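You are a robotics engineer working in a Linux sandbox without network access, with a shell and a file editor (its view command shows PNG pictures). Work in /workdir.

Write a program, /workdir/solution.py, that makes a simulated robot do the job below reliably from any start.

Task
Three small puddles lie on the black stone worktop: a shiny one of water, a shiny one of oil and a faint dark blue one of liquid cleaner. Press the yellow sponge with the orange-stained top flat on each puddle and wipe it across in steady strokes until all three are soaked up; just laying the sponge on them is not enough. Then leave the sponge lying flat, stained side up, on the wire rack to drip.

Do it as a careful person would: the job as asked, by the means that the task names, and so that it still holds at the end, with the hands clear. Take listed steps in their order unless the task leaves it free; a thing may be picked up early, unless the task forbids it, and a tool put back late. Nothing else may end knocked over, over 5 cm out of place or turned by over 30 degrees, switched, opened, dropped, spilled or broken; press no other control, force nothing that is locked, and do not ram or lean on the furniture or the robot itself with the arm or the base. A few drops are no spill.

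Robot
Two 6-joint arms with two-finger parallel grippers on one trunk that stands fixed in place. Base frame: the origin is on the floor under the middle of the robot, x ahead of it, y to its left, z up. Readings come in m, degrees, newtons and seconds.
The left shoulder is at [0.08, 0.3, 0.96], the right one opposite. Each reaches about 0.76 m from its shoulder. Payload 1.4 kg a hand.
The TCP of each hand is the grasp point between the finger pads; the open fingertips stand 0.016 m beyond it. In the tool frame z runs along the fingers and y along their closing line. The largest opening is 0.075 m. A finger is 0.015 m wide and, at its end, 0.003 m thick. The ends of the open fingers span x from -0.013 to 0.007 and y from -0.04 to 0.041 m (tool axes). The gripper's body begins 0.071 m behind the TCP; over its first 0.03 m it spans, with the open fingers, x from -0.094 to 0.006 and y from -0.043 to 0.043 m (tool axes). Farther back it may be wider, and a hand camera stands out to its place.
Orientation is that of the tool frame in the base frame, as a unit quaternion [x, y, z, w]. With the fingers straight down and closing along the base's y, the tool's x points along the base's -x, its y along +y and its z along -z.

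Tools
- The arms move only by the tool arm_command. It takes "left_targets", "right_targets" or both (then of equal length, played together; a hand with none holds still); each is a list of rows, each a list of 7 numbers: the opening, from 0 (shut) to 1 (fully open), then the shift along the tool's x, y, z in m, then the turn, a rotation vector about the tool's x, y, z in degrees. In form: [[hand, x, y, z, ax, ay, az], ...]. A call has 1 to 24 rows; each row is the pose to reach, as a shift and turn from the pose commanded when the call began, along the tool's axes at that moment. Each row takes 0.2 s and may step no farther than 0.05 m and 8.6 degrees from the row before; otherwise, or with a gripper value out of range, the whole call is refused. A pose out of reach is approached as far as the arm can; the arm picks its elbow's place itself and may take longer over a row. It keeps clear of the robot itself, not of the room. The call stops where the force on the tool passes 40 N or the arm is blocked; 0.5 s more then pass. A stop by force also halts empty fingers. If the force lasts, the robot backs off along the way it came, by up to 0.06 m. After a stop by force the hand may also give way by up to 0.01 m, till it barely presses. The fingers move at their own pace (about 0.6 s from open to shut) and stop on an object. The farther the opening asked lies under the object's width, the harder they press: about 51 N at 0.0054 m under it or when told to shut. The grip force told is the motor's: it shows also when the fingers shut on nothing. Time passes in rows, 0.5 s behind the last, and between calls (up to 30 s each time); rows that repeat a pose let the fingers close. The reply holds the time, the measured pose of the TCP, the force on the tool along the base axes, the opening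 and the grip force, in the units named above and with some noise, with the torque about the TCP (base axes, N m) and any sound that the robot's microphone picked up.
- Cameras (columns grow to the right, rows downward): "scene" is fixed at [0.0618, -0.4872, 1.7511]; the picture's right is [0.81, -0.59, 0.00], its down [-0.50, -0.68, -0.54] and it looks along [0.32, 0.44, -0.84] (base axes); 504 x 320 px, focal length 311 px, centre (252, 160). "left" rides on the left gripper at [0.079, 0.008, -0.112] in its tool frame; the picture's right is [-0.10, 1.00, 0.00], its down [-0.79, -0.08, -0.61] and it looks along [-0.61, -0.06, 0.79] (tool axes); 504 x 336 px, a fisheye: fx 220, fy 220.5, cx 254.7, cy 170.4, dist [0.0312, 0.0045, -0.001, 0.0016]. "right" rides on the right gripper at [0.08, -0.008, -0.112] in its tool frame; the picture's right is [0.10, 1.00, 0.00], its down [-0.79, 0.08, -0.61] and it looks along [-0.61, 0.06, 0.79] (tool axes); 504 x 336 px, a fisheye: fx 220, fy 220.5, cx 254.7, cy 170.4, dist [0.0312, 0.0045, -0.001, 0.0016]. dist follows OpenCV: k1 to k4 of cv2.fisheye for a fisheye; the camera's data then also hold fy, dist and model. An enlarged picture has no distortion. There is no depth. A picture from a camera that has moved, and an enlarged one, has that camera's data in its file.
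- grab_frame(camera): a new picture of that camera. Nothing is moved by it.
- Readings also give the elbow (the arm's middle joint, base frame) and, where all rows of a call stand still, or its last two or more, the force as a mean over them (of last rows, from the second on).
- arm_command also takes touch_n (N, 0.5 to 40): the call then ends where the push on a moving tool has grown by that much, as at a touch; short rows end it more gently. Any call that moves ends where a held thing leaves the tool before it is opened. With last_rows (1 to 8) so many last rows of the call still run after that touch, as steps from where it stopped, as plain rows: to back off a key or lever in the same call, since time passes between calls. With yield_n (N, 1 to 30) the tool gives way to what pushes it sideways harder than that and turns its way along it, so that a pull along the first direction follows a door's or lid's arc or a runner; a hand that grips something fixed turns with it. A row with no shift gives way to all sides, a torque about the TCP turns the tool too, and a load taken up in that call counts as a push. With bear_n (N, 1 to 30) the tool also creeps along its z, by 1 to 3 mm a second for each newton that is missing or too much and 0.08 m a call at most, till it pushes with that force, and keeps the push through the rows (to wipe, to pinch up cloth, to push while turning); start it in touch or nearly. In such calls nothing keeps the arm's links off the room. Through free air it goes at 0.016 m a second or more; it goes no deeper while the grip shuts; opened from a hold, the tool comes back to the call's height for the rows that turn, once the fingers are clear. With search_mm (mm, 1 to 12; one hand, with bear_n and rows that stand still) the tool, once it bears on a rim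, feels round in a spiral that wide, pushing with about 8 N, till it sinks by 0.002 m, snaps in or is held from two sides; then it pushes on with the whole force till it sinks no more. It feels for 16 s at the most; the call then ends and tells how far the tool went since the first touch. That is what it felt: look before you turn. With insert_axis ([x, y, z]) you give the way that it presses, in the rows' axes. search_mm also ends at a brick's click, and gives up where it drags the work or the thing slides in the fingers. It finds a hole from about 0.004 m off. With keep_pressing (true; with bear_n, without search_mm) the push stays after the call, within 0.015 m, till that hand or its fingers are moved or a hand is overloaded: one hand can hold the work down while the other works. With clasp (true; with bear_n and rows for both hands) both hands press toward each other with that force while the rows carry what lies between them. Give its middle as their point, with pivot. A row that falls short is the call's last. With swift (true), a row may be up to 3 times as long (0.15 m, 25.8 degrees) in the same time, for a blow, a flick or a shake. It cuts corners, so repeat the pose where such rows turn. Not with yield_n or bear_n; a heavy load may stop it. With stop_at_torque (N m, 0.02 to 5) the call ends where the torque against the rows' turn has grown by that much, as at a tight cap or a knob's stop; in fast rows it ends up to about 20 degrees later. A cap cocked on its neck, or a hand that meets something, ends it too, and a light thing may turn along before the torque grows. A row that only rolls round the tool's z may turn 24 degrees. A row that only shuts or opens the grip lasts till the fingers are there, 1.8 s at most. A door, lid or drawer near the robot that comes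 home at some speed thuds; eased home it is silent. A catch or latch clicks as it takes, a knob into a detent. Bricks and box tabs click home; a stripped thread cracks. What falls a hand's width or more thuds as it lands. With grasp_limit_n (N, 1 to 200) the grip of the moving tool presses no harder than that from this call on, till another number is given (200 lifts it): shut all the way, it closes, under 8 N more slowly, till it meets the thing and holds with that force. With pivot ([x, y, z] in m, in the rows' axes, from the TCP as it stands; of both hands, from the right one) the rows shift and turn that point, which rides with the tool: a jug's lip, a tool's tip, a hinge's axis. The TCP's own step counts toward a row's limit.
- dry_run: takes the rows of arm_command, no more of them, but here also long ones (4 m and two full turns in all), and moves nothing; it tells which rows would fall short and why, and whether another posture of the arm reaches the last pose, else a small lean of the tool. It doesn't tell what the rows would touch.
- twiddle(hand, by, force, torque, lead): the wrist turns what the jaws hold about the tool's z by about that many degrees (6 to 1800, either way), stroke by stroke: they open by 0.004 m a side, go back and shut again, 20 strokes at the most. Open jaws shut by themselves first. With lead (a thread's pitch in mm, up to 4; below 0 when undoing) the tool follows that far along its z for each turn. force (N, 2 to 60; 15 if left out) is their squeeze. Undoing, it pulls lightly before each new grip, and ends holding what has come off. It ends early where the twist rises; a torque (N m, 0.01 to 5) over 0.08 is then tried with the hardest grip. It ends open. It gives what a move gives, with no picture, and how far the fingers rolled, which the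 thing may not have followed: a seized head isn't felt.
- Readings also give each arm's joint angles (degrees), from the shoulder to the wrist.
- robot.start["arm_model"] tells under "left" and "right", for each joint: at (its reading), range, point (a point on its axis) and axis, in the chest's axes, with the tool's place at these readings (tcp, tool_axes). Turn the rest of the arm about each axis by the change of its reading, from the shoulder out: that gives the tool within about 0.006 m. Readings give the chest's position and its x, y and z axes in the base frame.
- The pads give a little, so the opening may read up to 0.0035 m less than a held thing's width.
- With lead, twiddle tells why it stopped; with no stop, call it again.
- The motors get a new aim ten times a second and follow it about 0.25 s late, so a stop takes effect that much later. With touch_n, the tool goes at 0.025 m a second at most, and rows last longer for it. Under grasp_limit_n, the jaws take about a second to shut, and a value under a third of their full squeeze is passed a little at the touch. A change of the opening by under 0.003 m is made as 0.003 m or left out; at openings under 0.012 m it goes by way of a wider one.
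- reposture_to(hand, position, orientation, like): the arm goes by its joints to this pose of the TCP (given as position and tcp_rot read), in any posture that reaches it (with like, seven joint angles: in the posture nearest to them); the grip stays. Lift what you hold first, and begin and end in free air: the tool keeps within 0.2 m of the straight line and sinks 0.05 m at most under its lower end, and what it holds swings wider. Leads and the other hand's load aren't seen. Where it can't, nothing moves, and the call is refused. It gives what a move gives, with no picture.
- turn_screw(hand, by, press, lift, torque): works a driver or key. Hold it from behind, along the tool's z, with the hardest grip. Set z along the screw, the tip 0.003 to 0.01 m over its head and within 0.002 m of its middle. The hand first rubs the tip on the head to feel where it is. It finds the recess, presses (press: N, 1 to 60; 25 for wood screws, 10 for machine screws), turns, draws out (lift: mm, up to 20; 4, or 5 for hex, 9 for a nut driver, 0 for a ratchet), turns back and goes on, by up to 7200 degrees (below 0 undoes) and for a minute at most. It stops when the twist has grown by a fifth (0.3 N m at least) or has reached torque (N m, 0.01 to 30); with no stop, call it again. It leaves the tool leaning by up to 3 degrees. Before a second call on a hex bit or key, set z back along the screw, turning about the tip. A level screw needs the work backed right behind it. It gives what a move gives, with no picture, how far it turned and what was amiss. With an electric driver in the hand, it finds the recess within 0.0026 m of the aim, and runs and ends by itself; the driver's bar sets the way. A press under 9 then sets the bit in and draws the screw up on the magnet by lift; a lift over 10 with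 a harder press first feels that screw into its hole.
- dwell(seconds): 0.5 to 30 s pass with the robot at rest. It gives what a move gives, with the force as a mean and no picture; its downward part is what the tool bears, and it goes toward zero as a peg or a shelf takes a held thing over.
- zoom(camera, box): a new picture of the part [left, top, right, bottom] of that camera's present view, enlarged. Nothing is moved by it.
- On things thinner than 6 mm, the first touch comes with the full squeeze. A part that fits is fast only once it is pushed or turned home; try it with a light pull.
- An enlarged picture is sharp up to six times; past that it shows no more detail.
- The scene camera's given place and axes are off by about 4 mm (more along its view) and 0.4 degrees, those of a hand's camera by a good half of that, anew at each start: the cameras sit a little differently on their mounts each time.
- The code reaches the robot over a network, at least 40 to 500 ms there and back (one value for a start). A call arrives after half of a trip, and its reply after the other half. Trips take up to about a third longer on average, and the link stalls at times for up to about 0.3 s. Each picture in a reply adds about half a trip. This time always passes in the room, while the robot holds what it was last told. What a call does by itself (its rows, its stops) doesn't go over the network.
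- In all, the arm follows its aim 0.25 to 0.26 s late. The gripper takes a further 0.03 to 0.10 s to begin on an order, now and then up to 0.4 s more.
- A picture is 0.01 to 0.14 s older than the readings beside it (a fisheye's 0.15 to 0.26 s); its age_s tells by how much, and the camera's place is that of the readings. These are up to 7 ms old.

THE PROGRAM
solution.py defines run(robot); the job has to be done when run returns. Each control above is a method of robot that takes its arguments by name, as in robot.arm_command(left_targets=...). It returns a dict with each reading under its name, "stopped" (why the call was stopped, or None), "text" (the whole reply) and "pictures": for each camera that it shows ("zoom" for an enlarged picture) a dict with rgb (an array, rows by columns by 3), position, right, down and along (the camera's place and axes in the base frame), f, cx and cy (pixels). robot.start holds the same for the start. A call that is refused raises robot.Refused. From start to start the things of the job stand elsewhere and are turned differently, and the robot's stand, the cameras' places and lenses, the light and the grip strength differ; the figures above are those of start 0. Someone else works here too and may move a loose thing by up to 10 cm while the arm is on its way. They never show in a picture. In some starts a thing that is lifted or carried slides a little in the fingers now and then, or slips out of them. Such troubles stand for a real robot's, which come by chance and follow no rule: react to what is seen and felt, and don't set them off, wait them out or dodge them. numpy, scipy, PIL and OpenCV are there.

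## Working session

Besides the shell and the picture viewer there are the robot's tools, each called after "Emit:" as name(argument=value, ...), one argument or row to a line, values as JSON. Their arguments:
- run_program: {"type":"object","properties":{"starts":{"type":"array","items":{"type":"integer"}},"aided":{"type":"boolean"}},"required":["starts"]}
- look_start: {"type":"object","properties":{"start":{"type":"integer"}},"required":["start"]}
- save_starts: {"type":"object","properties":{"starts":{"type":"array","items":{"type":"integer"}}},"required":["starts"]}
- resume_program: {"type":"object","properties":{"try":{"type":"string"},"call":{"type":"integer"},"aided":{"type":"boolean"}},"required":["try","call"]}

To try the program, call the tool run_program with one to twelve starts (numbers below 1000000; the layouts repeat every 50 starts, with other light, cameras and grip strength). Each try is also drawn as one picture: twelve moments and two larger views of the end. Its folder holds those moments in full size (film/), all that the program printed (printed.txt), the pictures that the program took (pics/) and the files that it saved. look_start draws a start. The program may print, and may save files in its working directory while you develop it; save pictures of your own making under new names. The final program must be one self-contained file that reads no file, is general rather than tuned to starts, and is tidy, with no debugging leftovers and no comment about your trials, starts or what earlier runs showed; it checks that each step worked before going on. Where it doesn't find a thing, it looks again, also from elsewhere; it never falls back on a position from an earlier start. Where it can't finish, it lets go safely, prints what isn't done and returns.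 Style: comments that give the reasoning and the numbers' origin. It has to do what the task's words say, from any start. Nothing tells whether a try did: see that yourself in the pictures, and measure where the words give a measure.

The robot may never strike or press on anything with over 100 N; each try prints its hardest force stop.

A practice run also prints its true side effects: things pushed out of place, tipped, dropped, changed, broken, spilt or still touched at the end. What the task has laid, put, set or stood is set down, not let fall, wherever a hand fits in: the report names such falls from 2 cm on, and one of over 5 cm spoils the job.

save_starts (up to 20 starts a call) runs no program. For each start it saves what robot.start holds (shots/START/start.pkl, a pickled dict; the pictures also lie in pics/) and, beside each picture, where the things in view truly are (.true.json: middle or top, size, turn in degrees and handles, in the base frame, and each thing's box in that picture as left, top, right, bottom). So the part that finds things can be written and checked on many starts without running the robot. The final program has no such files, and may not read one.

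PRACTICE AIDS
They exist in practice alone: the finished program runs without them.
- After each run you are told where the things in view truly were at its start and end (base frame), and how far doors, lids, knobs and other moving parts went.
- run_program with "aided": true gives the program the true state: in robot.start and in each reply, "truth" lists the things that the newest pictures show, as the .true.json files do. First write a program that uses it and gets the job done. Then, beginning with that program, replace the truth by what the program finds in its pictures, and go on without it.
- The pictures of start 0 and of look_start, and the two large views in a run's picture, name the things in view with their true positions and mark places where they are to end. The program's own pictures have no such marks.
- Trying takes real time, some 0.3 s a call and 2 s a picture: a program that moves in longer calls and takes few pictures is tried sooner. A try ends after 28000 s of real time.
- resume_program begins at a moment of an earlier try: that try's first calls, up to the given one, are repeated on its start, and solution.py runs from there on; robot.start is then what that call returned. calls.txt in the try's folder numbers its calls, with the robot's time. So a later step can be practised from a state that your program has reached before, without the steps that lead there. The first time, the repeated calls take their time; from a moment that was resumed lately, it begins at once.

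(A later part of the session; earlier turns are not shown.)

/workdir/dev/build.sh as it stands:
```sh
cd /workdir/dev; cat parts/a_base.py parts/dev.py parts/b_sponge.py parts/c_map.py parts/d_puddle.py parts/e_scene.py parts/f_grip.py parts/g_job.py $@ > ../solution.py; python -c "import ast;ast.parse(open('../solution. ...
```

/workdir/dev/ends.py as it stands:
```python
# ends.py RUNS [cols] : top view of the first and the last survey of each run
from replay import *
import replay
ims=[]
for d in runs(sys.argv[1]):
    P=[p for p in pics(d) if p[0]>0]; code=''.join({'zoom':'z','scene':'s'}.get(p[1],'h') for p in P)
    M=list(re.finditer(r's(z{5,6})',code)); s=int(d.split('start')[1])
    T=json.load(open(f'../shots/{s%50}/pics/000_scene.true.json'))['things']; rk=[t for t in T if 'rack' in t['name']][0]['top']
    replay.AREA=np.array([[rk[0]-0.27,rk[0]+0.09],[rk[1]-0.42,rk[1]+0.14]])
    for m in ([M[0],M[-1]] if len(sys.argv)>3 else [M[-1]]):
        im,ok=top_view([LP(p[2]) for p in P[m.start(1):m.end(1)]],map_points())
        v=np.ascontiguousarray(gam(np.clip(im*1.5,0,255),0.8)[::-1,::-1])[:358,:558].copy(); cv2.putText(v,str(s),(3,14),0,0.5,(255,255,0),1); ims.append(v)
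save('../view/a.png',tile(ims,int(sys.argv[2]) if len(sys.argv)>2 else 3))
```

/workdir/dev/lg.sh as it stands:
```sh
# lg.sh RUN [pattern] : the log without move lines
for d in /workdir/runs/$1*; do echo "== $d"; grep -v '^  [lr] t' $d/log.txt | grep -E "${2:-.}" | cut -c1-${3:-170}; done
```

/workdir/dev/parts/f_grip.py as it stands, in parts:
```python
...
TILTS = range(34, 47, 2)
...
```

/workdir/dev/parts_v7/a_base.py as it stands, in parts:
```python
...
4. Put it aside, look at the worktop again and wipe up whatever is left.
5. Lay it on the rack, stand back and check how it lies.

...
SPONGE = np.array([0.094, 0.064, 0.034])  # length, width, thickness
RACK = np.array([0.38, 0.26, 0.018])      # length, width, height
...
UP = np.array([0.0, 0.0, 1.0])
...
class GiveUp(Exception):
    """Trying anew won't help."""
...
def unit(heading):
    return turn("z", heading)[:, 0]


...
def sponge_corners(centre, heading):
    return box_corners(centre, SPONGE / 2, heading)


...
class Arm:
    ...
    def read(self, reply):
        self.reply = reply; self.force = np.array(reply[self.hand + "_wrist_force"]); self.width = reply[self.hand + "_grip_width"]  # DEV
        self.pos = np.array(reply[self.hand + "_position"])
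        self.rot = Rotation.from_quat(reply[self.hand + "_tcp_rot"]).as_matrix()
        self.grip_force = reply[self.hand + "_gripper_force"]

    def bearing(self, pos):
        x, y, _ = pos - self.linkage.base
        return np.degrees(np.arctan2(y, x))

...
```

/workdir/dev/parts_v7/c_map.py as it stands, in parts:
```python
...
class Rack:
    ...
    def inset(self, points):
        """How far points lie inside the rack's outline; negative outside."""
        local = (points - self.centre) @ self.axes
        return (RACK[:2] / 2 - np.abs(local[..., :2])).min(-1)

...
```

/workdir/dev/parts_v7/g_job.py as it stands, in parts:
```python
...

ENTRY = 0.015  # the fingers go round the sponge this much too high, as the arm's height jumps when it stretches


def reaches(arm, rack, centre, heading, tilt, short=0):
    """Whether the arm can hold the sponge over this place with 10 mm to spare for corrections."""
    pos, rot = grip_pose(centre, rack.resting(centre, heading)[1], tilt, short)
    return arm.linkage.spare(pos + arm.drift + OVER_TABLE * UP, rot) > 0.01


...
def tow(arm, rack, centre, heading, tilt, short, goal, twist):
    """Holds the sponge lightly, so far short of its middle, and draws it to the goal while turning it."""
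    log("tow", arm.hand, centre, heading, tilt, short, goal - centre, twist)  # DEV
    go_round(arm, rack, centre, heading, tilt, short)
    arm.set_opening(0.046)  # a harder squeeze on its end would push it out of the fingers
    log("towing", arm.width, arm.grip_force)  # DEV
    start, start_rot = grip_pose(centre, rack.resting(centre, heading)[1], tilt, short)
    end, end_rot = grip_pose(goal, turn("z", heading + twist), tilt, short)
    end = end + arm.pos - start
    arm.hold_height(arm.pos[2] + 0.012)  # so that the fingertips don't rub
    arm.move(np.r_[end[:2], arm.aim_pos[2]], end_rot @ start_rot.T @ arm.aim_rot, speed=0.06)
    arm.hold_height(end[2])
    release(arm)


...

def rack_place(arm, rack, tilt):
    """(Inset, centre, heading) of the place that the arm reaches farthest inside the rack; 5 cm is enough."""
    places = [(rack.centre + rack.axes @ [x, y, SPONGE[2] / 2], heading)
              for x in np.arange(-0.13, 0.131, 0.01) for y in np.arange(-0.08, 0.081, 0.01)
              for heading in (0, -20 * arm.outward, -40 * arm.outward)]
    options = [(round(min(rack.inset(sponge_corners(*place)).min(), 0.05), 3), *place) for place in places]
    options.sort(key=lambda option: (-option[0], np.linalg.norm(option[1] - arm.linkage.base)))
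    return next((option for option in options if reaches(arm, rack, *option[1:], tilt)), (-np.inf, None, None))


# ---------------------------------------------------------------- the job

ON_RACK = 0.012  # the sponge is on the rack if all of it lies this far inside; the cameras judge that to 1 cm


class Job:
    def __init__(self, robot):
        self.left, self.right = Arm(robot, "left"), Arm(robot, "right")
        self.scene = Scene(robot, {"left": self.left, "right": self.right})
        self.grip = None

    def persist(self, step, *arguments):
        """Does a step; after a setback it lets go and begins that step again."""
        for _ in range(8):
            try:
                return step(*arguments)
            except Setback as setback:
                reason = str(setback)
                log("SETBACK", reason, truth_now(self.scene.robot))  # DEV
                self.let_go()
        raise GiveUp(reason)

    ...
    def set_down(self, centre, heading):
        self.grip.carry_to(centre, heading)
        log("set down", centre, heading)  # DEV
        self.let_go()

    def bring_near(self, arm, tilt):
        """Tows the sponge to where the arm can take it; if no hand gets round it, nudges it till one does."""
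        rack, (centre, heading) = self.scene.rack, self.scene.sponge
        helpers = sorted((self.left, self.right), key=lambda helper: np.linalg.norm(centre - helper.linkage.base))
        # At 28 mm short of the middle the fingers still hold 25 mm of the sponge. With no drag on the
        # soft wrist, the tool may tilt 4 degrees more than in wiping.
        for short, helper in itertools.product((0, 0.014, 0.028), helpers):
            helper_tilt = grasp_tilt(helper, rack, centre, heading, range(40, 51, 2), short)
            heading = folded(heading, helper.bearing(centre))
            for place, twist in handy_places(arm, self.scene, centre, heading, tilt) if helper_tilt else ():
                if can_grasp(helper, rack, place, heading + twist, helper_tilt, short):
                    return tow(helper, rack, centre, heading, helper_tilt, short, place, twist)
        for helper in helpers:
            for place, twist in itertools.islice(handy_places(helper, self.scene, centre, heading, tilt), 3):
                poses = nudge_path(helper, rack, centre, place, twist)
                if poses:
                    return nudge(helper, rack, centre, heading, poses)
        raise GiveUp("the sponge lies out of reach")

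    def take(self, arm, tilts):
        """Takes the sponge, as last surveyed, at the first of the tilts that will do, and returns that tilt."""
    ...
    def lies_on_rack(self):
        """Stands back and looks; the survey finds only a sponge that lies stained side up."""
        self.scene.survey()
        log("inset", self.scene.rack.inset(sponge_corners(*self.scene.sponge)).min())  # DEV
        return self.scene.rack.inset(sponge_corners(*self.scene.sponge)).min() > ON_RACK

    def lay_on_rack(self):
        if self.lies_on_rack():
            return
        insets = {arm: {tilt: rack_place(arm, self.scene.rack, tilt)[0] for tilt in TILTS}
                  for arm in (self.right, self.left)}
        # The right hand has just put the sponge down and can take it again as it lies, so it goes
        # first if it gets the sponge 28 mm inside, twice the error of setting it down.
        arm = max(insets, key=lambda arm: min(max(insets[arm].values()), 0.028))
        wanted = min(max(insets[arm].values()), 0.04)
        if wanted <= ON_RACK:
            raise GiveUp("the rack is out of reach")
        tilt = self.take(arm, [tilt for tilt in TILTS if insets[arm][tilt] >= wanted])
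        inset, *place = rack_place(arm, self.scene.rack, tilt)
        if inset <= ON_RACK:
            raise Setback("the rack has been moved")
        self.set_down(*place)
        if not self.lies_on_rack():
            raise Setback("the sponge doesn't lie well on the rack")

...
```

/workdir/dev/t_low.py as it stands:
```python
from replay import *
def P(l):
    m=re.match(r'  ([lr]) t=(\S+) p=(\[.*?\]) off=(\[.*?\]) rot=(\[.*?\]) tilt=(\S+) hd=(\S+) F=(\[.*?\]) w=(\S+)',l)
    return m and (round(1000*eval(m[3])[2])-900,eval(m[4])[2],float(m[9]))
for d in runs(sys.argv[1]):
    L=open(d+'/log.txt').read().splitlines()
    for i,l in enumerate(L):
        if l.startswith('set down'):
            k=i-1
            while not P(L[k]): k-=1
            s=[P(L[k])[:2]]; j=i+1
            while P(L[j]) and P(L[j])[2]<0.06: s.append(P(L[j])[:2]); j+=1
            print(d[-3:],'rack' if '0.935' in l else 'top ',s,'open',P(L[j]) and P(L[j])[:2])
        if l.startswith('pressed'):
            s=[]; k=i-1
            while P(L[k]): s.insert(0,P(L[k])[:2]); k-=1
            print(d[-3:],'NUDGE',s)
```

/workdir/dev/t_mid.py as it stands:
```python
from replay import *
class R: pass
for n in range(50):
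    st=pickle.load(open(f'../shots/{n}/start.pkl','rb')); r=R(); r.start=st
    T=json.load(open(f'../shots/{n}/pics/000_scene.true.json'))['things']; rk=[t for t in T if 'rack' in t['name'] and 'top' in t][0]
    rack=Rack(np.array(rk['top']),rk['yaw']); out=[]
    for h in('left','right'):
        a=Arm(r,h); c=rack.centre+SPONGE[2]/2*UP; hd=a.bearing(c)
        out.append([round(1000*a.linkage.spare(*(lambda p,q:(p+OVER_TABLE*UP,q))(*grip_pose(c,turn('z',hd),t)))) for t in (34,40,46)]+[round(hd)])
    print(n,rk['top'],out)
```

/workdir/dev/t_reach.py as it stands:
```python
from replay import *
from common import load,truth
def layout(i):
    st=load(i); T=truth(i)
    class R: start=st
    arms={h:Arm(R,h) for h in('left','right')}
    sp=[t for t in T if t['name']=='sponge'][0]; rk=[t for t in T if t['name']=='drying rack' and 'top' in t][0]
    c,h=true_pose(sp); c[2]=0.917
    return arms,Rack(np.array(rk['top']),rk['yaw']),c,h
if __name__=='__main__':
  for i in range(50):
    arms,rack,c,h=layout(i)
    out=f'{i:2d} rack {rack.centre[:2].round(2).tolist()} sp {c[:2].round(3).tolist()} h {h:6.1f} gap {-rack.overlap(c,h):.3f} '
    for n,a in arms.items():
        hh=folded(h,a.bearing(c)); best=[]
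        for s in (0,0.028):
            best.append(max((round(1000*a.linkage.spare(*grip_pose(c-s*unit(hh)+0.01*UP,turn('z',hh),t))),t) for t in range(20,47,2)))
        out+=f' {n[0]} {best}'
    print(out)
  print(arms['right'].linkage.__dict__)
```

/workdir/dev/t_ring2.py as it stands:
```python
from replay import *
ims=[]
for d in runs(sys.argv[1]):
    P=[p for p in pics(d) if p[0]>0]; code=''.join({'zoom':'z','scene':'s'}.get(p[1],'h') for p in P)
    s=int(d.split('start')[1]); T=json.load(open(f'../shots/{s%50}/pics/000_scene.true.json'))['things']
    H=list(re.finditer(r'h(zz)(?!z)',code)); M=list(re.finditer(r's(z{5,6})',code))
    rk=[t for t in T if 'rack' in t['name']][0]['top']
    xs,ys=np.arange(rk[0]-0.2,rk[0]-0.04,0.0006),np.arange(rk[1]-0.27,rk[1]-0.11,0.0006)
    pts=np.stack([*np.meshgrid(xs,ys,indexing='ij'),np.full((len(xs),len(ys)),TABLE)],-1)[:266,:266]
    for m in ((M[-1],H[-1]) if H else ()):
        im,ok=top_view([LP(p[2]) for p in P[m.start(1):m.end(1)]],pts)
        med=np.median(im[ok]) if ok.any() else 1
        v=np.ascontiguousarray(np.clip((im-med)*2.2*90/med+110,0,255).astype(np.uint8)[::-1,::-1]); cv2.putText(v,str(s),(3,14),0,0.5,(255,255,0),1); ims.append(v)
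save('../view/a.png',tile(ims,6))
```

```bash
cd /workdir/dev; python - <<'EOF'
s=open('parts/g_job.py').read()
a=s.index('def rack_place'); b=s.index('# ---------------------------------------------------------------- the job')
s=s[:a]+'''def rack_place(arm, rack, tilts):
    """The place nearest to the rack's middle that the arm reaches, in line with it, and the tilts that will do."""
    heading = arm.bearing(rack.centre)
    for back in np.arange(0, RACK[0] / 2, 0.01):
        centre = rack.centre - back * unit(heading) + SPONGE[2] / 2 * UP
        # Raising the fingers off the sponge takes as much reach as 2 degrees of tilt give.
        fitting = [tilt for tilt in tilts if reaches(arm, rack, centre, heading, tilt - 2)]
        if fitting and rack.inset(sponge_corners(centre, heading)).min() > ON_RACK:
            return (centre, heading), fitting
    raise GiveUp("the rack is out of reach")


'''+s[b:]
s=s.replace('''ON_RACK = 0.012  # the sponge is on the rack if all of it lies this far inside; the cameras judge that to 1 cm


class Job''','''
class Job''')
s=s.replace('''as the arm's height jumps when it stretches
''','''as the arm's height jumps when it stretches
ON_RACK = 0.012  # the sponge is on the rack if all of it lies this far inside; the cameras judge that to 1 cm
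''')
a=s.index('        insets = {arm:'); b=s.index('        if not self.lies_on_rack():')
s=s[:a]+'''        arm = self.arms_by_distance(self.scene.rack.centre)[0]
        _, tilts = rack_place(arm, self.scene.rack, TILTS)
        tilt = self.take(arm, tilts)
        place, _ = rack_place(arm, self.scene.rack, [tilt])  # taking it may have brought a new look at the rack
        self.set_down(*place)
'''+s[b:]
s=s.replace('''        helpers = sorted((self.left, self.right), key=lambda helper: np.linalg.norm(centre - helper.linkage.base))
''','''        helpers = self.arms_by_distance(centre)
''')
s=s.replace('''    def persist(self, step''','''    def arms_by_distance(self, point):
        return sorted((self.left, self.right), key=lambda arm: np.linalg.norm(point - arm.linkage.base))

    def persist(self, step''')
open('parts/g_job.py','w').write(s)
s=open('parts/a_base.py').read()
s=s.replace("5. Lay it on the rack, stand back and check how it lies.","5. Lay it on the middle of the rack with the nearer arm, stand back and check how it lies.")
open('parts/a_base.py','w').write(s)
EOF
cat t_bring2.py
```

```text
# offline: can the sponge be got from many places to the right hand (wiping) and on to the rack?
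from t_reach import *
import replay,sys,time
class Done(Exception): pass
def sim(a):
    i,dx,dy,h,mode=a
    arms,rack,_,_=layout(i); steps=[]; c=rack.centre+[dx,dy,0]; c[2]=0.917
    job=Job.__new__(Job); job.left,job.right=arms['left'],arms['right']
    class S: pass
    sc=job.scene=S(); sc.rack=rack; sc.sponge=(c,h); sc.front=sc.rack.corners()[:,0].min(); sc.survey=lambda:None
    def tow(arm,rack,centre,heading,tilt,short,goal,twist): steps.append(f'tow {arm.hand[0]} d{np.round(goal-centre,2)[:2].tolist()} {twist}'); sc.sponge=(goal,heading+twist)
    def tw(arm,rack,centre,heading,poses):
        t=heading_of(poses[-1][1])-heading_of(poses[0][1]); steps.append(f'nudge {arm.hand[0]} {t:.0f}'); sc.sponge=(centre+0.5*np.array(LOG[-1][6]),heading+t)
    def gr(*a): raise Done
    replay.tow=tow; replay.nudge=tw; replay.go_round=gr; t0=time.time()
    try: job.take(job.right,[46] if rack.centre[0]>0.62 else [40,42,44,46]) if mode=='wipe' else job.lay_on_rack()
    except Done: pass
    except GiveUp as g: steps.append('GIVEUP '+str(g))
    return a,rack.centre[:2].round(2).tolist(),steps,time.time()-t0
from multiprocessing import Pool
if __name__=='__main__':
  seen={}
  for i in range(50): seen.setdefault(tuple(layout(i)[1].centre[:2].round(2)),i)
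  print(seen); rng=np.random.default_rng(int(sys.argv[1]))
  A=[(int(rng.choice(list(seen.values()))),round(rng.uniform(-0.24,float(sys.argv[3])),3),round(rng.uniform(-0.40,-0.14),3),int(rng.normal(0,30)),m) for _ in range(int(sys.argv[2])) for m in ('wipe','rack')]
  n=0;tm=0
  with Pool(2) as p:
    for a,r,st,t in p.imap(sim,A):
        tm=max(tm,t)
        if any('GIVEUP' in s for s in st) or len(st)>2: print(a,r,'; '.join(st),flush=True); n+=1
  print(n,'of',len(A),'max time',tm)
```

```bash
cd /workdir/dev; cat > t_hand.py <<'EOF'
from t_bring2 import *
if __name__=='__main__':
  seen={}
  for i in range(50): seen.setdefault(tuple(layout(i)[1].centre[:2].round(2)),i)
  A=[(i,dx,dy,0,'rack') for i in seen.values() for dx,dy in((-0.075,-0.445),(-0.04,-0.47),(-0.1,-0.43))]
  with Pool(2) as p:
    for a,r,st,t in p.imap(sim,A): print(a,r,'; '.join(st),round(t,1),flush=True)
EOF
python t_hand.py; timeout 500 python t_bring2.py 5 40 0.04
```

```text
(0, -0.075, -0.445, 0, 'rack') [0.59, 0.17] tow r d[-0.08, 0.08] -45 0.2
(0, -0.04, -0.47, 0, 'rack') [0.59, 0.17] tow r d[-0.1, 0.12] -45 0.4
(0, -0.1, -0.43, 0, 'rack') [0.59, 0.17] tow r d[-0.04, 0.08] -45 0.2
(1, -0.075, -0.445, 0, 'rack') [0.6, 0.21] tow r d[-0.04, 0.08] -45 0.2
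(1, -0.04, -0.47, 0, 'rack') [0.6, 0.21] tow r d[-0.08, 0.1] -45 0.3
(1, -0.1, -0.43, 0, 'rack') [0.6, 0.21] tow r d[-0.06, 0.04] -45 0.1
(2, -0.075, -0.445, 0, 'rack') [0.6, 0.16] tow r d[-0.08, 0.1] -45 0.3
(2, -0.04, -0.47, 0, 'rack') [0.6, 0.16] tow r d[-0.12, 0.12] -45 0.5
(2, -0.1, -0.43, 0, 'rack') [0.6, 0.16] tow r d[-0.06, 0.08] -45 0.2
(3, -0.075, -0.445, 0, 'rack') [0.65, 0.11] tow r d[-0.1, 0.18] -45 0.4
(3, -0.04, -0.47, 0, 'rack') [0.65, 0.11] tow r d[-0.14, 0.2] -45 0.7
(3, -0.1, -0.43, 0, 'rack') [0.65, 0.11] tow r d[-0.08, 0.16] -45 0.3
(6, -0.075, -0.445, 0, 'rack') [0.6, 0.18] tow r d[-0.08, 0.08] -45 0.3
(6, -0.04, -0.47, 0, 'rack') [0.6, 0.18] tow r d[-0.12, 0.1] -45 0.4
(6, -0.1, -0.43, 0, 'rack') [0.6, 0.18] tow r d[-0.06, 0.06] -45 0.2
(7, -0.075, -0.445, 0, 'rack') [0.6, 0.11] tow r d[-0.1, 0.14] -45 0.4
(7, -0.04, -0.47, 0, 'rack') [0.6, 0.11] tow r d[-0.14, 0.16] -45 0.6
(7, -0.1, -0.43, 0, 'rack') [0.6, 0.11] tow r d[-0.08, 0.12] -45 0.3
(17, -0.075, -0.445, 0, 'rack') [0.59, 0.26] tow r d[-0.04, 0.02] -45 0.1
(17, -0.04, -0.47, 0, 'rack') [0.59, 0.26] tow r d[-0.06, 0.06] -45 0.2
(17, -0.1, -0.43, 0, 'rack') [0.59, 0.26] tow r d[-0.02, 0.02] -30 0.0
(19, -0.075, -0.445, 0, 'rack') [0.65, 0.16] tow r d[-0.1, 0.12] -45 0.3
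(19, -0.04, -0.47, 0, 'rack') [0.65, 0.16] tow r d[-0.14, 0.14] -45 0.6
(19, -0.1, -0.43, 0, 'rack') [0.65, 0.16] tow r d[-0.08, 0.12] -30 0.2
(38, -0.075, -0.445, 0, 'rack') [0.6, 0.23] tow r d[-0.04, 0.06] -45 0.1
(38, -0.04, -0.47, 0, 'rack') [0.6, 0.23] tow r d[-0.08, 0.08] -45 0.3
(38, -0.1, -0.43, 0, 'rack') [0.6, 0.23] tow r d[-0.02, 0.04] -45 0.1
(45, -0.075, -0.445, 0, 'rack') [0.65, 0.21] tow r d[-0.06, 0.12] -30 0.3
(45, -0.04, -0.47, 0, 'rack') [0.65, 0.21] tow r d[-0.1, 0.14] -30 0.4
(45, -0.1, -0.43, 0, 'rack') [0.65, 0.21] tow r d[-0.08, 0.06] -45 0.2
{(np.float64(0.59), np.float64(0.17)): 0, (np.float64(0.6), np.float64(0.21)): 1, (np.float64(0.6), np.float64(0.16)): 2, (np.float64(0.65), np.float64(0.11)): 3, (np.float64(0.6), np.float64(0.18)): 6, (np.float64(0.6), np.float64(0.11)): 7, (np.float64(0.59), np.float64(0.26)): 17, (np.float64(0.65), np.float64(0.16)): 19, (np.float64(0.6), np.float64(0.23)): 38, (np.float64(0.65), np.float64(0.21)): 45}
0 of 80 max time 0.5318913459777832
```

```bash
cd /workdir/dev; sed -i 's/    arm.hold_height(end\[2\])$/    arm.hold_height(end[2], tries=2)/' parts/g_job.py; grep -n "hold_height(end" parts/g_job.py; sh build.sh; python t_mid.py | awk '{print $1,$2,$3}' | tr '\n' ';'
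```

```text
123:    arm.hold_height(end[2], tries=2)
0 [0.593, 0.171,;1 [0.6, 0.21,;2 [0.6, 0.16,;3 [0.65, 0.11,;4 [0.65, 0.11,;5 [0.65, 0.11,;6 [0.599, 0.177,;7 [0.6, 0.11,;8 [0.65, 0.11,;9 [0.6, 0.11,;10 [0.6, 0.16,;11 [0.6, 0.16,;12 [0.6, 0.16,;13 [0.6, 0.11,;14 [0.6, 0.11,;15 [0.65, 0.11,;16 [0.65, 0.11,;17 [0.59, 0.264,;18 [0.6, 0.16,;19 [0.65, 0.16,;20 [0.6, 0.16,;21 [0.6, 0.16,;22 [0.6, 0.16,;23 [0.6, 0.16,;24 [0.6, 0.16,;25 [0.6, 0.16,;26 [0.6, 0.16,;27 [0.6, 0.16,;28 [0.6, 0.16,;29 [0.65, 0.11,;30 [0.6, 0.16,;31 [0.65, 0.16,;32 [0.6, 0.16,;33 [0.6, 0.21,;34 [0.6, 0.16,;35 [0.6, 0.16,;36 [0.6, 0.11,;37 [0.6, 0.11,;38 [0.6, 0.229,;39 [0.6, 0.16,;40 [0.65, 0.16,;41 [0.6, 0.11,;42 [0.65, 0.11,;43 [0.6, 0.16,;44 [0.65, 0.11,;45 [0.65, 0.21,;46 [0.65, 0.21,;47 [0.589, 0.17,;48 [0.65, 0.21,;49 [0.6, 0.11,;
```

Emit:
run_program(
  starts=[508,509,513,515,518,520,529,531,536,542,547,535],
  aided=false,
)

```text
start 508: the program ran to its end; ended at 457 s after 393 calls; force stops 0; side effects: none; picture: runs/060_start508/film.png
truly, at the start (base frame, m): sponge middle [0.622, -0.083, 0.917]; drying rack top [0.65, 0.11, 0.918], turned 0.0 degrees; drying rack middle [0.65, 0.11, 0.909], turned 0.0 degrees; top left island unit drawer middle [0.617, -0.09, 0.769], slid to 0.0 (shut 0.0, open 0.475)
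truly, at the end (base frame, m): sponge middle [0.646, 0.115, 0.935]; drying rack top [0.65, 0.11, 0.918], turned 0.0 degrees
truly, parts that move: top left island unit drawer slides from 0 (shut) to 475 (open) mm: 0 at the start, 0 to 0 on the way, 0 at the end; second left island unit drawer slides from 0 (shut) to 475 (open) mm: 0 at the start, 0 to 0 on the way, 0 at the end; third left island unit drawer slides from 0 (shut) to 475 (open) mm: 0 at the start, 0 to 0 on the way, 0 at the end; middle island unit drawer slides from 0 (shut) to 475 (open) mm: 0 at the start, 0 to 0 on the way, 0 at the end

start 509: the program ran to its end; ended at 509 s after 416 calls; force stops 0; side effects: none; picture: runs/060_start509/film.png
truly, at the start (base frame, m): sponge middle [0.601, -0.08, 0.917]; drying rack top [0.6, 0.11, 0.918], turned 0.0 degrees; drying rack middle [0.6, 0.11, 0.909], turned 0.0 degrees
truly, at the end (base frame, m): sponge middle [0.6, 0.096, 0.935]; drying rack top [0.6, 0.11, 0.918], turned 0.0 degrees
truly, parts that move: top left island unit drawer slides from 0 (shut) to 475 (open) mm: 0 at the start, 0 to 0 on the way, 0 at the end; second left island unit drawer slides from 0 (shut) to 475 (open) mm: 0 at the start, 0 to 0 on the way, 0 at the end; third left island unit drawer slides from 0 (shut) to 475 (open) mm: 0 at the start, 0 to 0 on the way, 0 at the end; middle island unit drawer slides from 0 (shut) to 475 (open) mm: 0 at the start, 0 to 0 on the way, 0 at the end

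start 513: the program ran to its end; ended at 418 s after 383 calls; force stops 0; side effects: none; picture: runs/060_start513/film.png
truly, at the start (base frame, m): sponge middle [0.572, -0.091, 0.917]; drying rack top [0.6, 0.11, 0.918], turned 0.0 degrees; drying rack middle [0.6, 0.11, 0.909], turned 0.0 degrees
truly, at the end (base frame, m): sponge middle [0.602, 0.106, 0.935]; drying rack top [0.6, 0.11, 0.918], turned 0.0 degrees
truly, parts that move: top left island unit drawer slides from 0 (shut) to 475 (open) mm: 0 at the start, 0 to 0 on the way, 0 at the end; second left island unit drawer slides from 0 (shut) to 475 (open) mm: 0 at the start, 0 to 0 on the way, 0 at the end; third left island unit drawer slides from 0 (shut) to 475 (open) mm: 0 at the start, 0 to 0 on the way, 0 at the end; middle island unit drawer slides from 0 (shut) to 475 (open) mm: 0 at the start, 0 to 0 on the way, 0 at the end

start 515: the program ran to its end; ended at 485 s after 436 calls; force stops 0; side effects: none; picture: runs/060_start515/film.png
truly, at the start (base frame, m): sponge middle [0.653, -0.078, 0.917]; drying rack top [0.65, 0.11, 0.918], turned 0.0 degrees; drying rack middle [0.65, 0.11, 0.909], turned 0.0 degrees; top left island unit drawer middle [0.617, -0.09, 0.769], slid to 0.0 (shut 0.0, open 0.475)
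truly, at the end (base frame, m): sponge middle [0.629, 0.109, 0.935]; drying rack top [0.65, 0.11, 0.918], turned 0.0 degrees
truly, parts that move: top left island unit drawer slides from 0 (shut) to 475 (open) mm: 0 at the start, 0 to 0 on the way, 0 at the end; second left island unit drawer slides from 0 (shut) to 475 (open) mm: 0 at the start, 0 to 0 on the way, 0 at the end; third left island unit drawer slides from 0 (shut) to 475 (open) mm: 0 at the start, 0 to 0 on the way, 0 at the end; middle island unit drawer slides from 0 (shut) to 475 (open) mm: 0 at the start, 0 to 0 on the way, 0 at the end

start 518: the program ran to its end; ended at 538 s after 412 calls; force stops 0; side effects: none; picture: runs/060_start518/film.png
truly, at the start (base frame, m): sponge middle [0.562, -0.038, 0.917]; drying rack top [0.6, 0.16, 0.918], turned 0.0 degrees; drying rack middle [0.6, 0.16, 0.909], turned 0.0 degrees
truly, at the end (base frame, m): sponge middle [0.6, 0.161, 0.935]; drying rack top [0.6, 0.16, 0.918], turned 0.0 degrees
truly, parts that move: top left island unit drawer slides from 0 (shut) to 475 (open) mm: 0 at the start, 0 to 0 on the way, 0 at the end; second left island unit drawer slides from 0 (shut) to 475 (open) mm: 0 at the start, 0 to 0 on the way, 0 at the end; third left island unit drawer slides from 0 (shut) to 475 (open) mm: 0 at the start, 0 to 0 on the way, 0 at the end; middle island unit drawer slides from 0 (shut) to 475 (open) mm: 0 at the start, 0 to 0 on the way, 0 at the end

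start 520: the program ran to its end; ended at 540 s after 516 calls; force stops 0; side effects: none; picture: runs/060_start520/film.png
truly, at the start (base frame, m): sponge middle [0.602, -0.037, 0.917]; drying rack top [0.6, 0.16, 0.918], turned 0.0 degrees; drying rack middle [0.6, 0.16, 0.909], turned 0.0 degrees
truly, at the end (base frame, m): sponge middle [0.585, 0.151, 0.935]; drying rack top [0.6, 0.16, 0.918], turned 0.0 degrees
truly, parts that move: top left island unit drawer slides from 0 (shut) to 475 (open) mm: 0 at the start, 0 to 0 on the way, 0 at the end; second left island unit drawer slides from 0 (shut) to 475 (open) mm: 0 at the start, 0 to 0 on the way, 0 at the end; third left island unit drawer slides from 0 (shut) to 475 (open) mm: 0 at the start, 0 to 0 on the way, 0 at the end; middle island unit drawer slides from 0 (shut) to 475 (open) mm: 0 at the start, 0 to 0 on the way, 0 at the end

start 529: the program ran to its end; ended at 540 s after 441 calls; force stops 0; side effects: none; picture: runs/060_start529/film.png
truly, at the start (base frame, m): sponge middle [0.657, -0.091, 0.917]; drying rack top [0.65, 0.11, 0.918], turned 0.0 degrees; drying rack middle [0.65, 0.11, 0.909], turned 0.0 degrees; top left island unit drawer middle [0.617, -0.09, 0.769], slid to 0.0 (shut 0.0, open 0.475)
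truly, at the end (base frame, m): sponge middle [0.642, 0.121, 0.935]; drying rack top [0.649, 0.112, 0.918], turned -1.0 degrees
truly, parts that move: top left island unit drawer slides from 0 (shut) to 475 (open) mm: 0 at the start, 0 to 0 on the way, 0 at the end; second left island unit drawer slides from 0 (shut) to 475 (open) mm: 0 at the start, 0 to 0 on the way, 0 at the end; third left island unit drawer slides from 0 (shut) to 475 (open) mm: 0 at the start, 0 to 0 on the way, 0 at the end

start 531: the program ran to its end; ended at 492 s after 403 calls; force stops 0; side effects: none; picture: runs/060_start531/film.png
truly, at the start (base frame, m): sponge middle [0.626, -0.042, 0.917]; drying rack top [0.65, 0.16, 0.918], turned 0.0 degrees; drying rack middle [0.65, 0.16, 0.909], turned 0.0 degrees; top left island unit drawer middle [0.617, -0.04, 0.769], slid to 0.0 (shut 0.0, open 0.475)
truly, at the end (base frame, m): sponge middle [0.646, 0.154, 0.935]; drying rack top [0.65, 0.16, 0.918], turned 0.0 degrees
truly, parts that move: top left island unit drawer slides from 0 (shut) to 475 (open) mm: 0 at the start, 0 to 0 on the way, 0 at the end; second left island unit drawer slides from 0 (shut) to 475 (open) mm: 0 at the start, 0 to 0 on the way, 0 at the end; third left island unit drawer slides from 0 (shut) to 475 (open) mm: 0 at the start, 0 to 0 on the way, 0 at the end; middle island unit drawer slides from 0 (shut) to 475 (open) mm: 0 at the start, 0 to 0 on the way, 0 at the end

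start 536: the program ran to its end; ended at 499 s after 395 calls; force stops 0; side effects: none; picture: runs/060_start536/film.png
truly, at the start (base frame, m): sponge middle [0.594, -0.082, 0.917]; drying rack top [0.6, 0.11, 0.918], turned 0.0 degrees; drying rack middle [0.6, 0.11, 0.909], turned 0.0 degrees
truly, at the end (base frame, m): sponge middle [0.602, 0.107, 0.935]; drying rack top [0.6, 0.11, 0.918], turned 0.0 degrees
truly, parts that move: top left island unit drawer slides from 0 (shut) to 475 (open) mm: 0 at the start, 0 to 0 on the way, 0 at the end; second left island unit drawer slides from 0 (shut) to 475 (open) mm: 0 at the start, 0 to 0 on the way, 0 at the end; third left island unit drawer slides from 0 (shut) to 475 (open) mm: 0 at the start, 0 to 0 on the way, 0 at the end; middle island unit drawer slides from 0 (shut) to 475 (open) mm: 0 at the start, 0 to 0 on the way, 0 at the end

start 542: the program ran to its end; ended at 599 s after 404 calls; force stops 0; side effects: none; picture: runs/060_start542/film.png
truly, at the start (base frame, m): sponge middle [0.655, -0.098, 0.917]; drying rack top [0.65, 0.11, 0.918], turned 0.0 degrees; drying rack middle [0.65, 0.11, 0.909], turned 0.0 degrees; top left island unit drawer middle [0.617, -0.09, 0.769], slid to 0.0 (shut 0.0, open 0.475)
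truly, at the end (base frame, m): sponge middle [0.651, 0.112, 0.935]; drying rack top [0.65, 0.11, 0.918], turned 0.0 degrees
truly, parts that move: top left island unit drawer slides from 0 (shut) to 475 (open) mm: 0 at the start, 0 to 0 on the way, 0 at the end; second left island unit drawer slides from 0 (shut) to 475 (open) mm: 0 at the start, 0 to 0 on the way, 0 at the end; third left island unit drawer slides from 0 (shut) to 475 (open) mm: 0 at the start, 0 to 0 on the way, 0 at the end; middle island unit drawer slides from 0 (shut) to 475 (open) mm: 0 at the start, 0 to 0 on the way, 0 at the end

start 547: the program ran to its end; ended at 441 s after 412 calls; force stops 0; side effects: none; picture: runs/060_start547/film.png
truly, at the start (base frame, m): sponge middle [0.591, -0.029, 0.917]; drying rack top [0.589, 0.17, 0.918], turned -1.0 degrees; drying rack middle [0.589, 0.17, 0.909], turned -1.0 degrees
truly, at the end (base frame, m): sponge middle [0.586, 0.17, 0.935]; drying rack top [0.589, 0.17, 0.918], turned -1.0 degrees
truly, parts that move: top left island unit drawer slides from 0 (shut) to 475 (open) mm: 0 at the start, 0 to 0 on the way, 0 at the end; second left island unit drawer slides from 0 (shut) to 475 (open) mm: 0 at the start, 0 to 0 on the way, 0 at the end; third left island unit drawer slides from 0 (shut) to 475 (open) mm: 0 at the start, 0 to 0 on the way, 0 at the end; middle island unit drawer slides from 0 (shut) to 475 (open) mm: 0 at the start, 0 to 0 on the way, 0 at the end

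start 535: the program ran to its end; ended at 444 s after 411 calls; force stops 0; side effects: none; picture: runs/060_start535/film.png
truly, at the start (base frame, m): sponge middle [0.588, -0.032, 0.917]; drying rack top [0.6, 0.16, 0.918], turned 0.0 degrees; drying rack middle [0.6, 0.16, 0.909], turned 0.0 degrees
truly, at the end (base frame, m): sponge middle [0.598, 0.154, 0.935]; drying rack top [0.6, 0.16, 0.918], turned 0.0 degrees
truly, parts that move: top left island unit drawer slides from 0 (shut) to 475 (open) mm: 0 at the start, 0 to 0 on the way, 0 at the end; second left island unit drawer slides from 0 (shut) to 475 (open) mm: 0 at the start, 0 to 0 on the way, 0 at the end; third left island unit drawer slides from 0 (shut) to 475 (open) mm: 0 at the start, 0 to 0 on the way, 0 at the end; middle island unit drawer slides from 0 (shut) to 475 (open) mm: 0 at the start, 0 to 0 on the way, 0 at the end
```

```bash
cd /workdir/dev; sh lg.sh 060 'SETBACK|CLINGS|RESYNC|SHORT|remains|inset|^tow |^nudge |^take' 130; cat ../runs/060*/printed.txt; python t_low.py 060 | grep -v NUDGE; python ends.py 060 3; cp ../view/a.png ../view/b.png; python t_ring2.py 060
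```

```text
== /workdir/runs/060_start508
take right [42, 44, 46] 42
remains {'water': 0, 'oil': 0, 'cleaner': 0}
inset -0.3516
take left [46] None
tow right [0.5842, -0.3317, 0.917] 0.8387 40 0 [-0.12, 0.16, 0.0] -45
take left [46] 46
inset 0.0813
== /workdir/runs/060_start509
take right [34, 36, 38, 40, 42, 44, 46] 38
remains {'water': 0, 'oil': 0, 'cleaner': 0}
inset -0.3356
take left [36, 38, 40, 42, 44, 46] None
tow right [0.5249, -0.3124, 0.917] 0.2743 40 0 [-0.06, 0.14, 0.0] -45
take left [36, 38, 40, 42, 44, 46] 44
SETBACK the sponge isn't where it was seen 
inset -0.2197
take left [36, 38, 40, 42, 44, 46] 44
inset 0.0708
== /workdir/runs/060_start513
take right [34, 36, 38, 40, 42, 44, 46] 34
remains {'water': 0, 'oil': 0, 'cleaner': 0}
inset -0.3522
take left [36, 38, 40, 42, 44, 46] None
tow right [0.5221, -0.3423, 0.917] 0.1411 40 0 [-0.1, 0.14, 0.0] -45
take left [36, 38, 40, 42, 44, 46] 42
inset 0.081
== /workdir/runs/060_start515
take right [40, 42, 44, 46] None
nudge right [0.6539, -0.0798, 0.917] 30 0 44 [-0.02, 0.0, 0.0]
take right [40, 42, 44, 46] 44
remains {'water': 0, 'oil': 0, 'cleaner': 0}
inset -0.351
take left [46] None
tow right [0.5656, -0.3372, 0.917] 0.1341 40 0 [-0.1, 0.18, 0.0] -30
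take left [46] 46
SETBACK the sponge isn't where it was seen 
inset -0.1895
take left [46] 46
inset 0.0839
== /workdir/runs/060_start518
take right [34, 36, 38, 40, 42, 44, 46] 34
SETBACK the sponge isn't where it was seen 
take right [34, 36, 38, 40, 42, 44, 46] 34
remains {'water': 0, 'oil': 0, 'cleaner': 0}
inset -0.3328
take left [34, 36, 38, 40, 42, 44, 46] None
tow right [0.5217, -0.2821, 0.917] -0.1783 40 0 [-0.1, 0.08, 0.0] -45
take left [34, 36, 38, 40, 42, 44, 46] 44
inset 0.086
== /workdir/runs/060_start520
take right [36, 38, 40, 42, 44, 46] None
tow right [0.6043, -0.0276, 0.917] -10.6393 48 0 [0.0, 0.0, 0.0] 30
take right [36, 38, 40, 42, 44, 46] 40
remains {'water': 0, 'oil': 0, 'cleaner': 0}
inset -0.3397
take left [34, 36, 38, 40, 42, 44, 46] None
tow right [0.5316, -0.2693, 0.917] 0.04 40 0 [-0.06, 0.12, 0.0] -30
take left [34, 36, 38, 40, 42, 44, 46] 44
SETBACK the sponge isn't where it was seen 
inset -0.2455
take left [34, 36, 38, 40, 42, 44, 46] 44
SETBACK the sponge slipped out 
inset -0.2012
take left [34, 36, 38, 40, 42, 44, 46] 42
inset 0.0796
== /workdir/runs/060_start529
take right [38, 40, 42, 44, 46] 44
SETBACK the sponge isn't where it was seen 
take right [38, 40, 42, 44, 46] 44
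remains {'water': 0, 'oil': 0, 'cleaner': 0}
inset -0.3549
take left [44, 46] None
tow right [0.5767, -0.339, 0.917] -0.1965 40 0 [-0.12, 0.16, 0.0] -45
take left [44, 46] 44
SETBACK the sponge isn't where it was seen 
inset -0.2032
take left [44, 46] 44
inset 0.0757
== /workdir/runs/060_start531
take right [44, 46] 44
remains {'water': 0, 'oil': 0, 'cleaner': 0}
inset -0.3359
take left [44, 46] None
tow right [0.574, -0.2848, 0.917] -0.2658 40 0 [-0.1, 0.12, 0.0] -45
take left [44, 46] 44
inset 0.0837
== /workdir/runs/060_start535
take right [36, 38, 40, 42, 44, 46] 40
remains {'water': 0, 'oil': 0, 'cleaner': 0}
inset -0.3517
take left [34, 36, 38, 40, 42, 44, 46] None
tow right [0.5245, -0.2808, 0.917] 0.1509 40 0 [-0.1, 0.08, 0.0] -45
take left [34, 36, 38, 40, 42, 44, 46] 44
inset 0.0805
== /workdir/runs/060_start536
take right [34, 36, 38, 40, 42, 44, 46] 36
remains {'water': 0, 'oil': 0, 'cleaner': 0}
inset -0.3527
take left [38, 40, 42, 44, 46] None
tow right [0.5338, -0.3384, 0.917] 0.298 40 0 [-0.1, 0.16, 0.0] -30
take left [38, 40, 42, 44, 46] 42
inset 0.082
== /workdir/runs/060_start542
take right [42, 44, 46] 46
remains {'water': 0, 'oil': 0, 'cleaner': 0}
inset -0.3419
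take left [46] None
tow right [0.5839, -0.3273, 0.917] -0.3869 40 0 [-0.12, 0.16, 0.0] -45
take left [46] 46
inset 0.085
== /workdir/runs/060_start547
take right [34, 36, 38, 40, 42, 44, 46] None
tow right [0.5852, -0.0302, 0.917] -18.8314 48 0 [0.0, 0.0, 0.0] 15
take right [34, 36, 38, 40, 42, 44, 46] 44
remains {'water': 0, 'oil': 0, 'cleaner': 0}
inset -0.3462
take left [34, 36, 38, 40, 42, 44, 46] None
tow right [0.5221, -0.2759, 0.917] -0.0473 40 0 [-0.06, 0.1, 0.0] -45
take left [34, 36, 38, 40, 42, 44, 46] 44
inset 0.0846
508 top  [(43, -1), (24, 5), (22, 9)] open (18, 5)
508 rack [(67, 2), (45, 6)] open (43, 4)
509 top  [(47, -1), (29, 6), (26, 10)] open (22, 6)
509 rack [(70, -7), (48, -1), (44, 1)] open (44, 1)
513 top  [(38, -1), (26, 4)] open (26, 3)
513 rack [(74, 2), (47, 5)] open (45, 3)
515 top  [(46, 2), (37, 7), (35, 10)] open (33, 8)
515 rack [(76, 6), (51, 8)] open (50, 7)
518 top  [(43, 0), (35, 6), (32, 9)] open (32, 10)
518 rack [(71, 1), (44, 7), (41, 10)] open (37, 6)
520 top  [(44, -1), (33, 5), (31, 9)] open (28, 6)
520 rack [(77, -9), (60, -3), (58, 0)] open (56, -2)
529 top  [(26, 0), (13, 5), (12, 10)] open (10, 7)
529 rack [(63, 1), (42, 8), (39, 13)] open (33, 7)
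531 top  [(43, 2), (34, 8), (32, 12)] open (31, 11)
531 rack [(69, 2), (49, 7), (46, 10)] open (46, 11)
535 top  [(47, 0), (28, 6), (26, 11)] open (22, 7)
535 rack [(92, 1), (59, 6), (56, 9)] open (53, 5)
536 top  [(39, -1), (31, 6), (28, 9)] open (27, 8)
536 rack [(95, 5), (54, 5)] open (53, 4)
542 top  [(63, 0), (43, 5)] open (42, 5)
542 rack [(69, 2), (42, 5)] open (35, -2)
547 top  [(56, 0), (36, 6), (34, 10)] open (30, 7)
547 rack [(71, -7), (52, 3), (46, 7)] open (43, 4)
```

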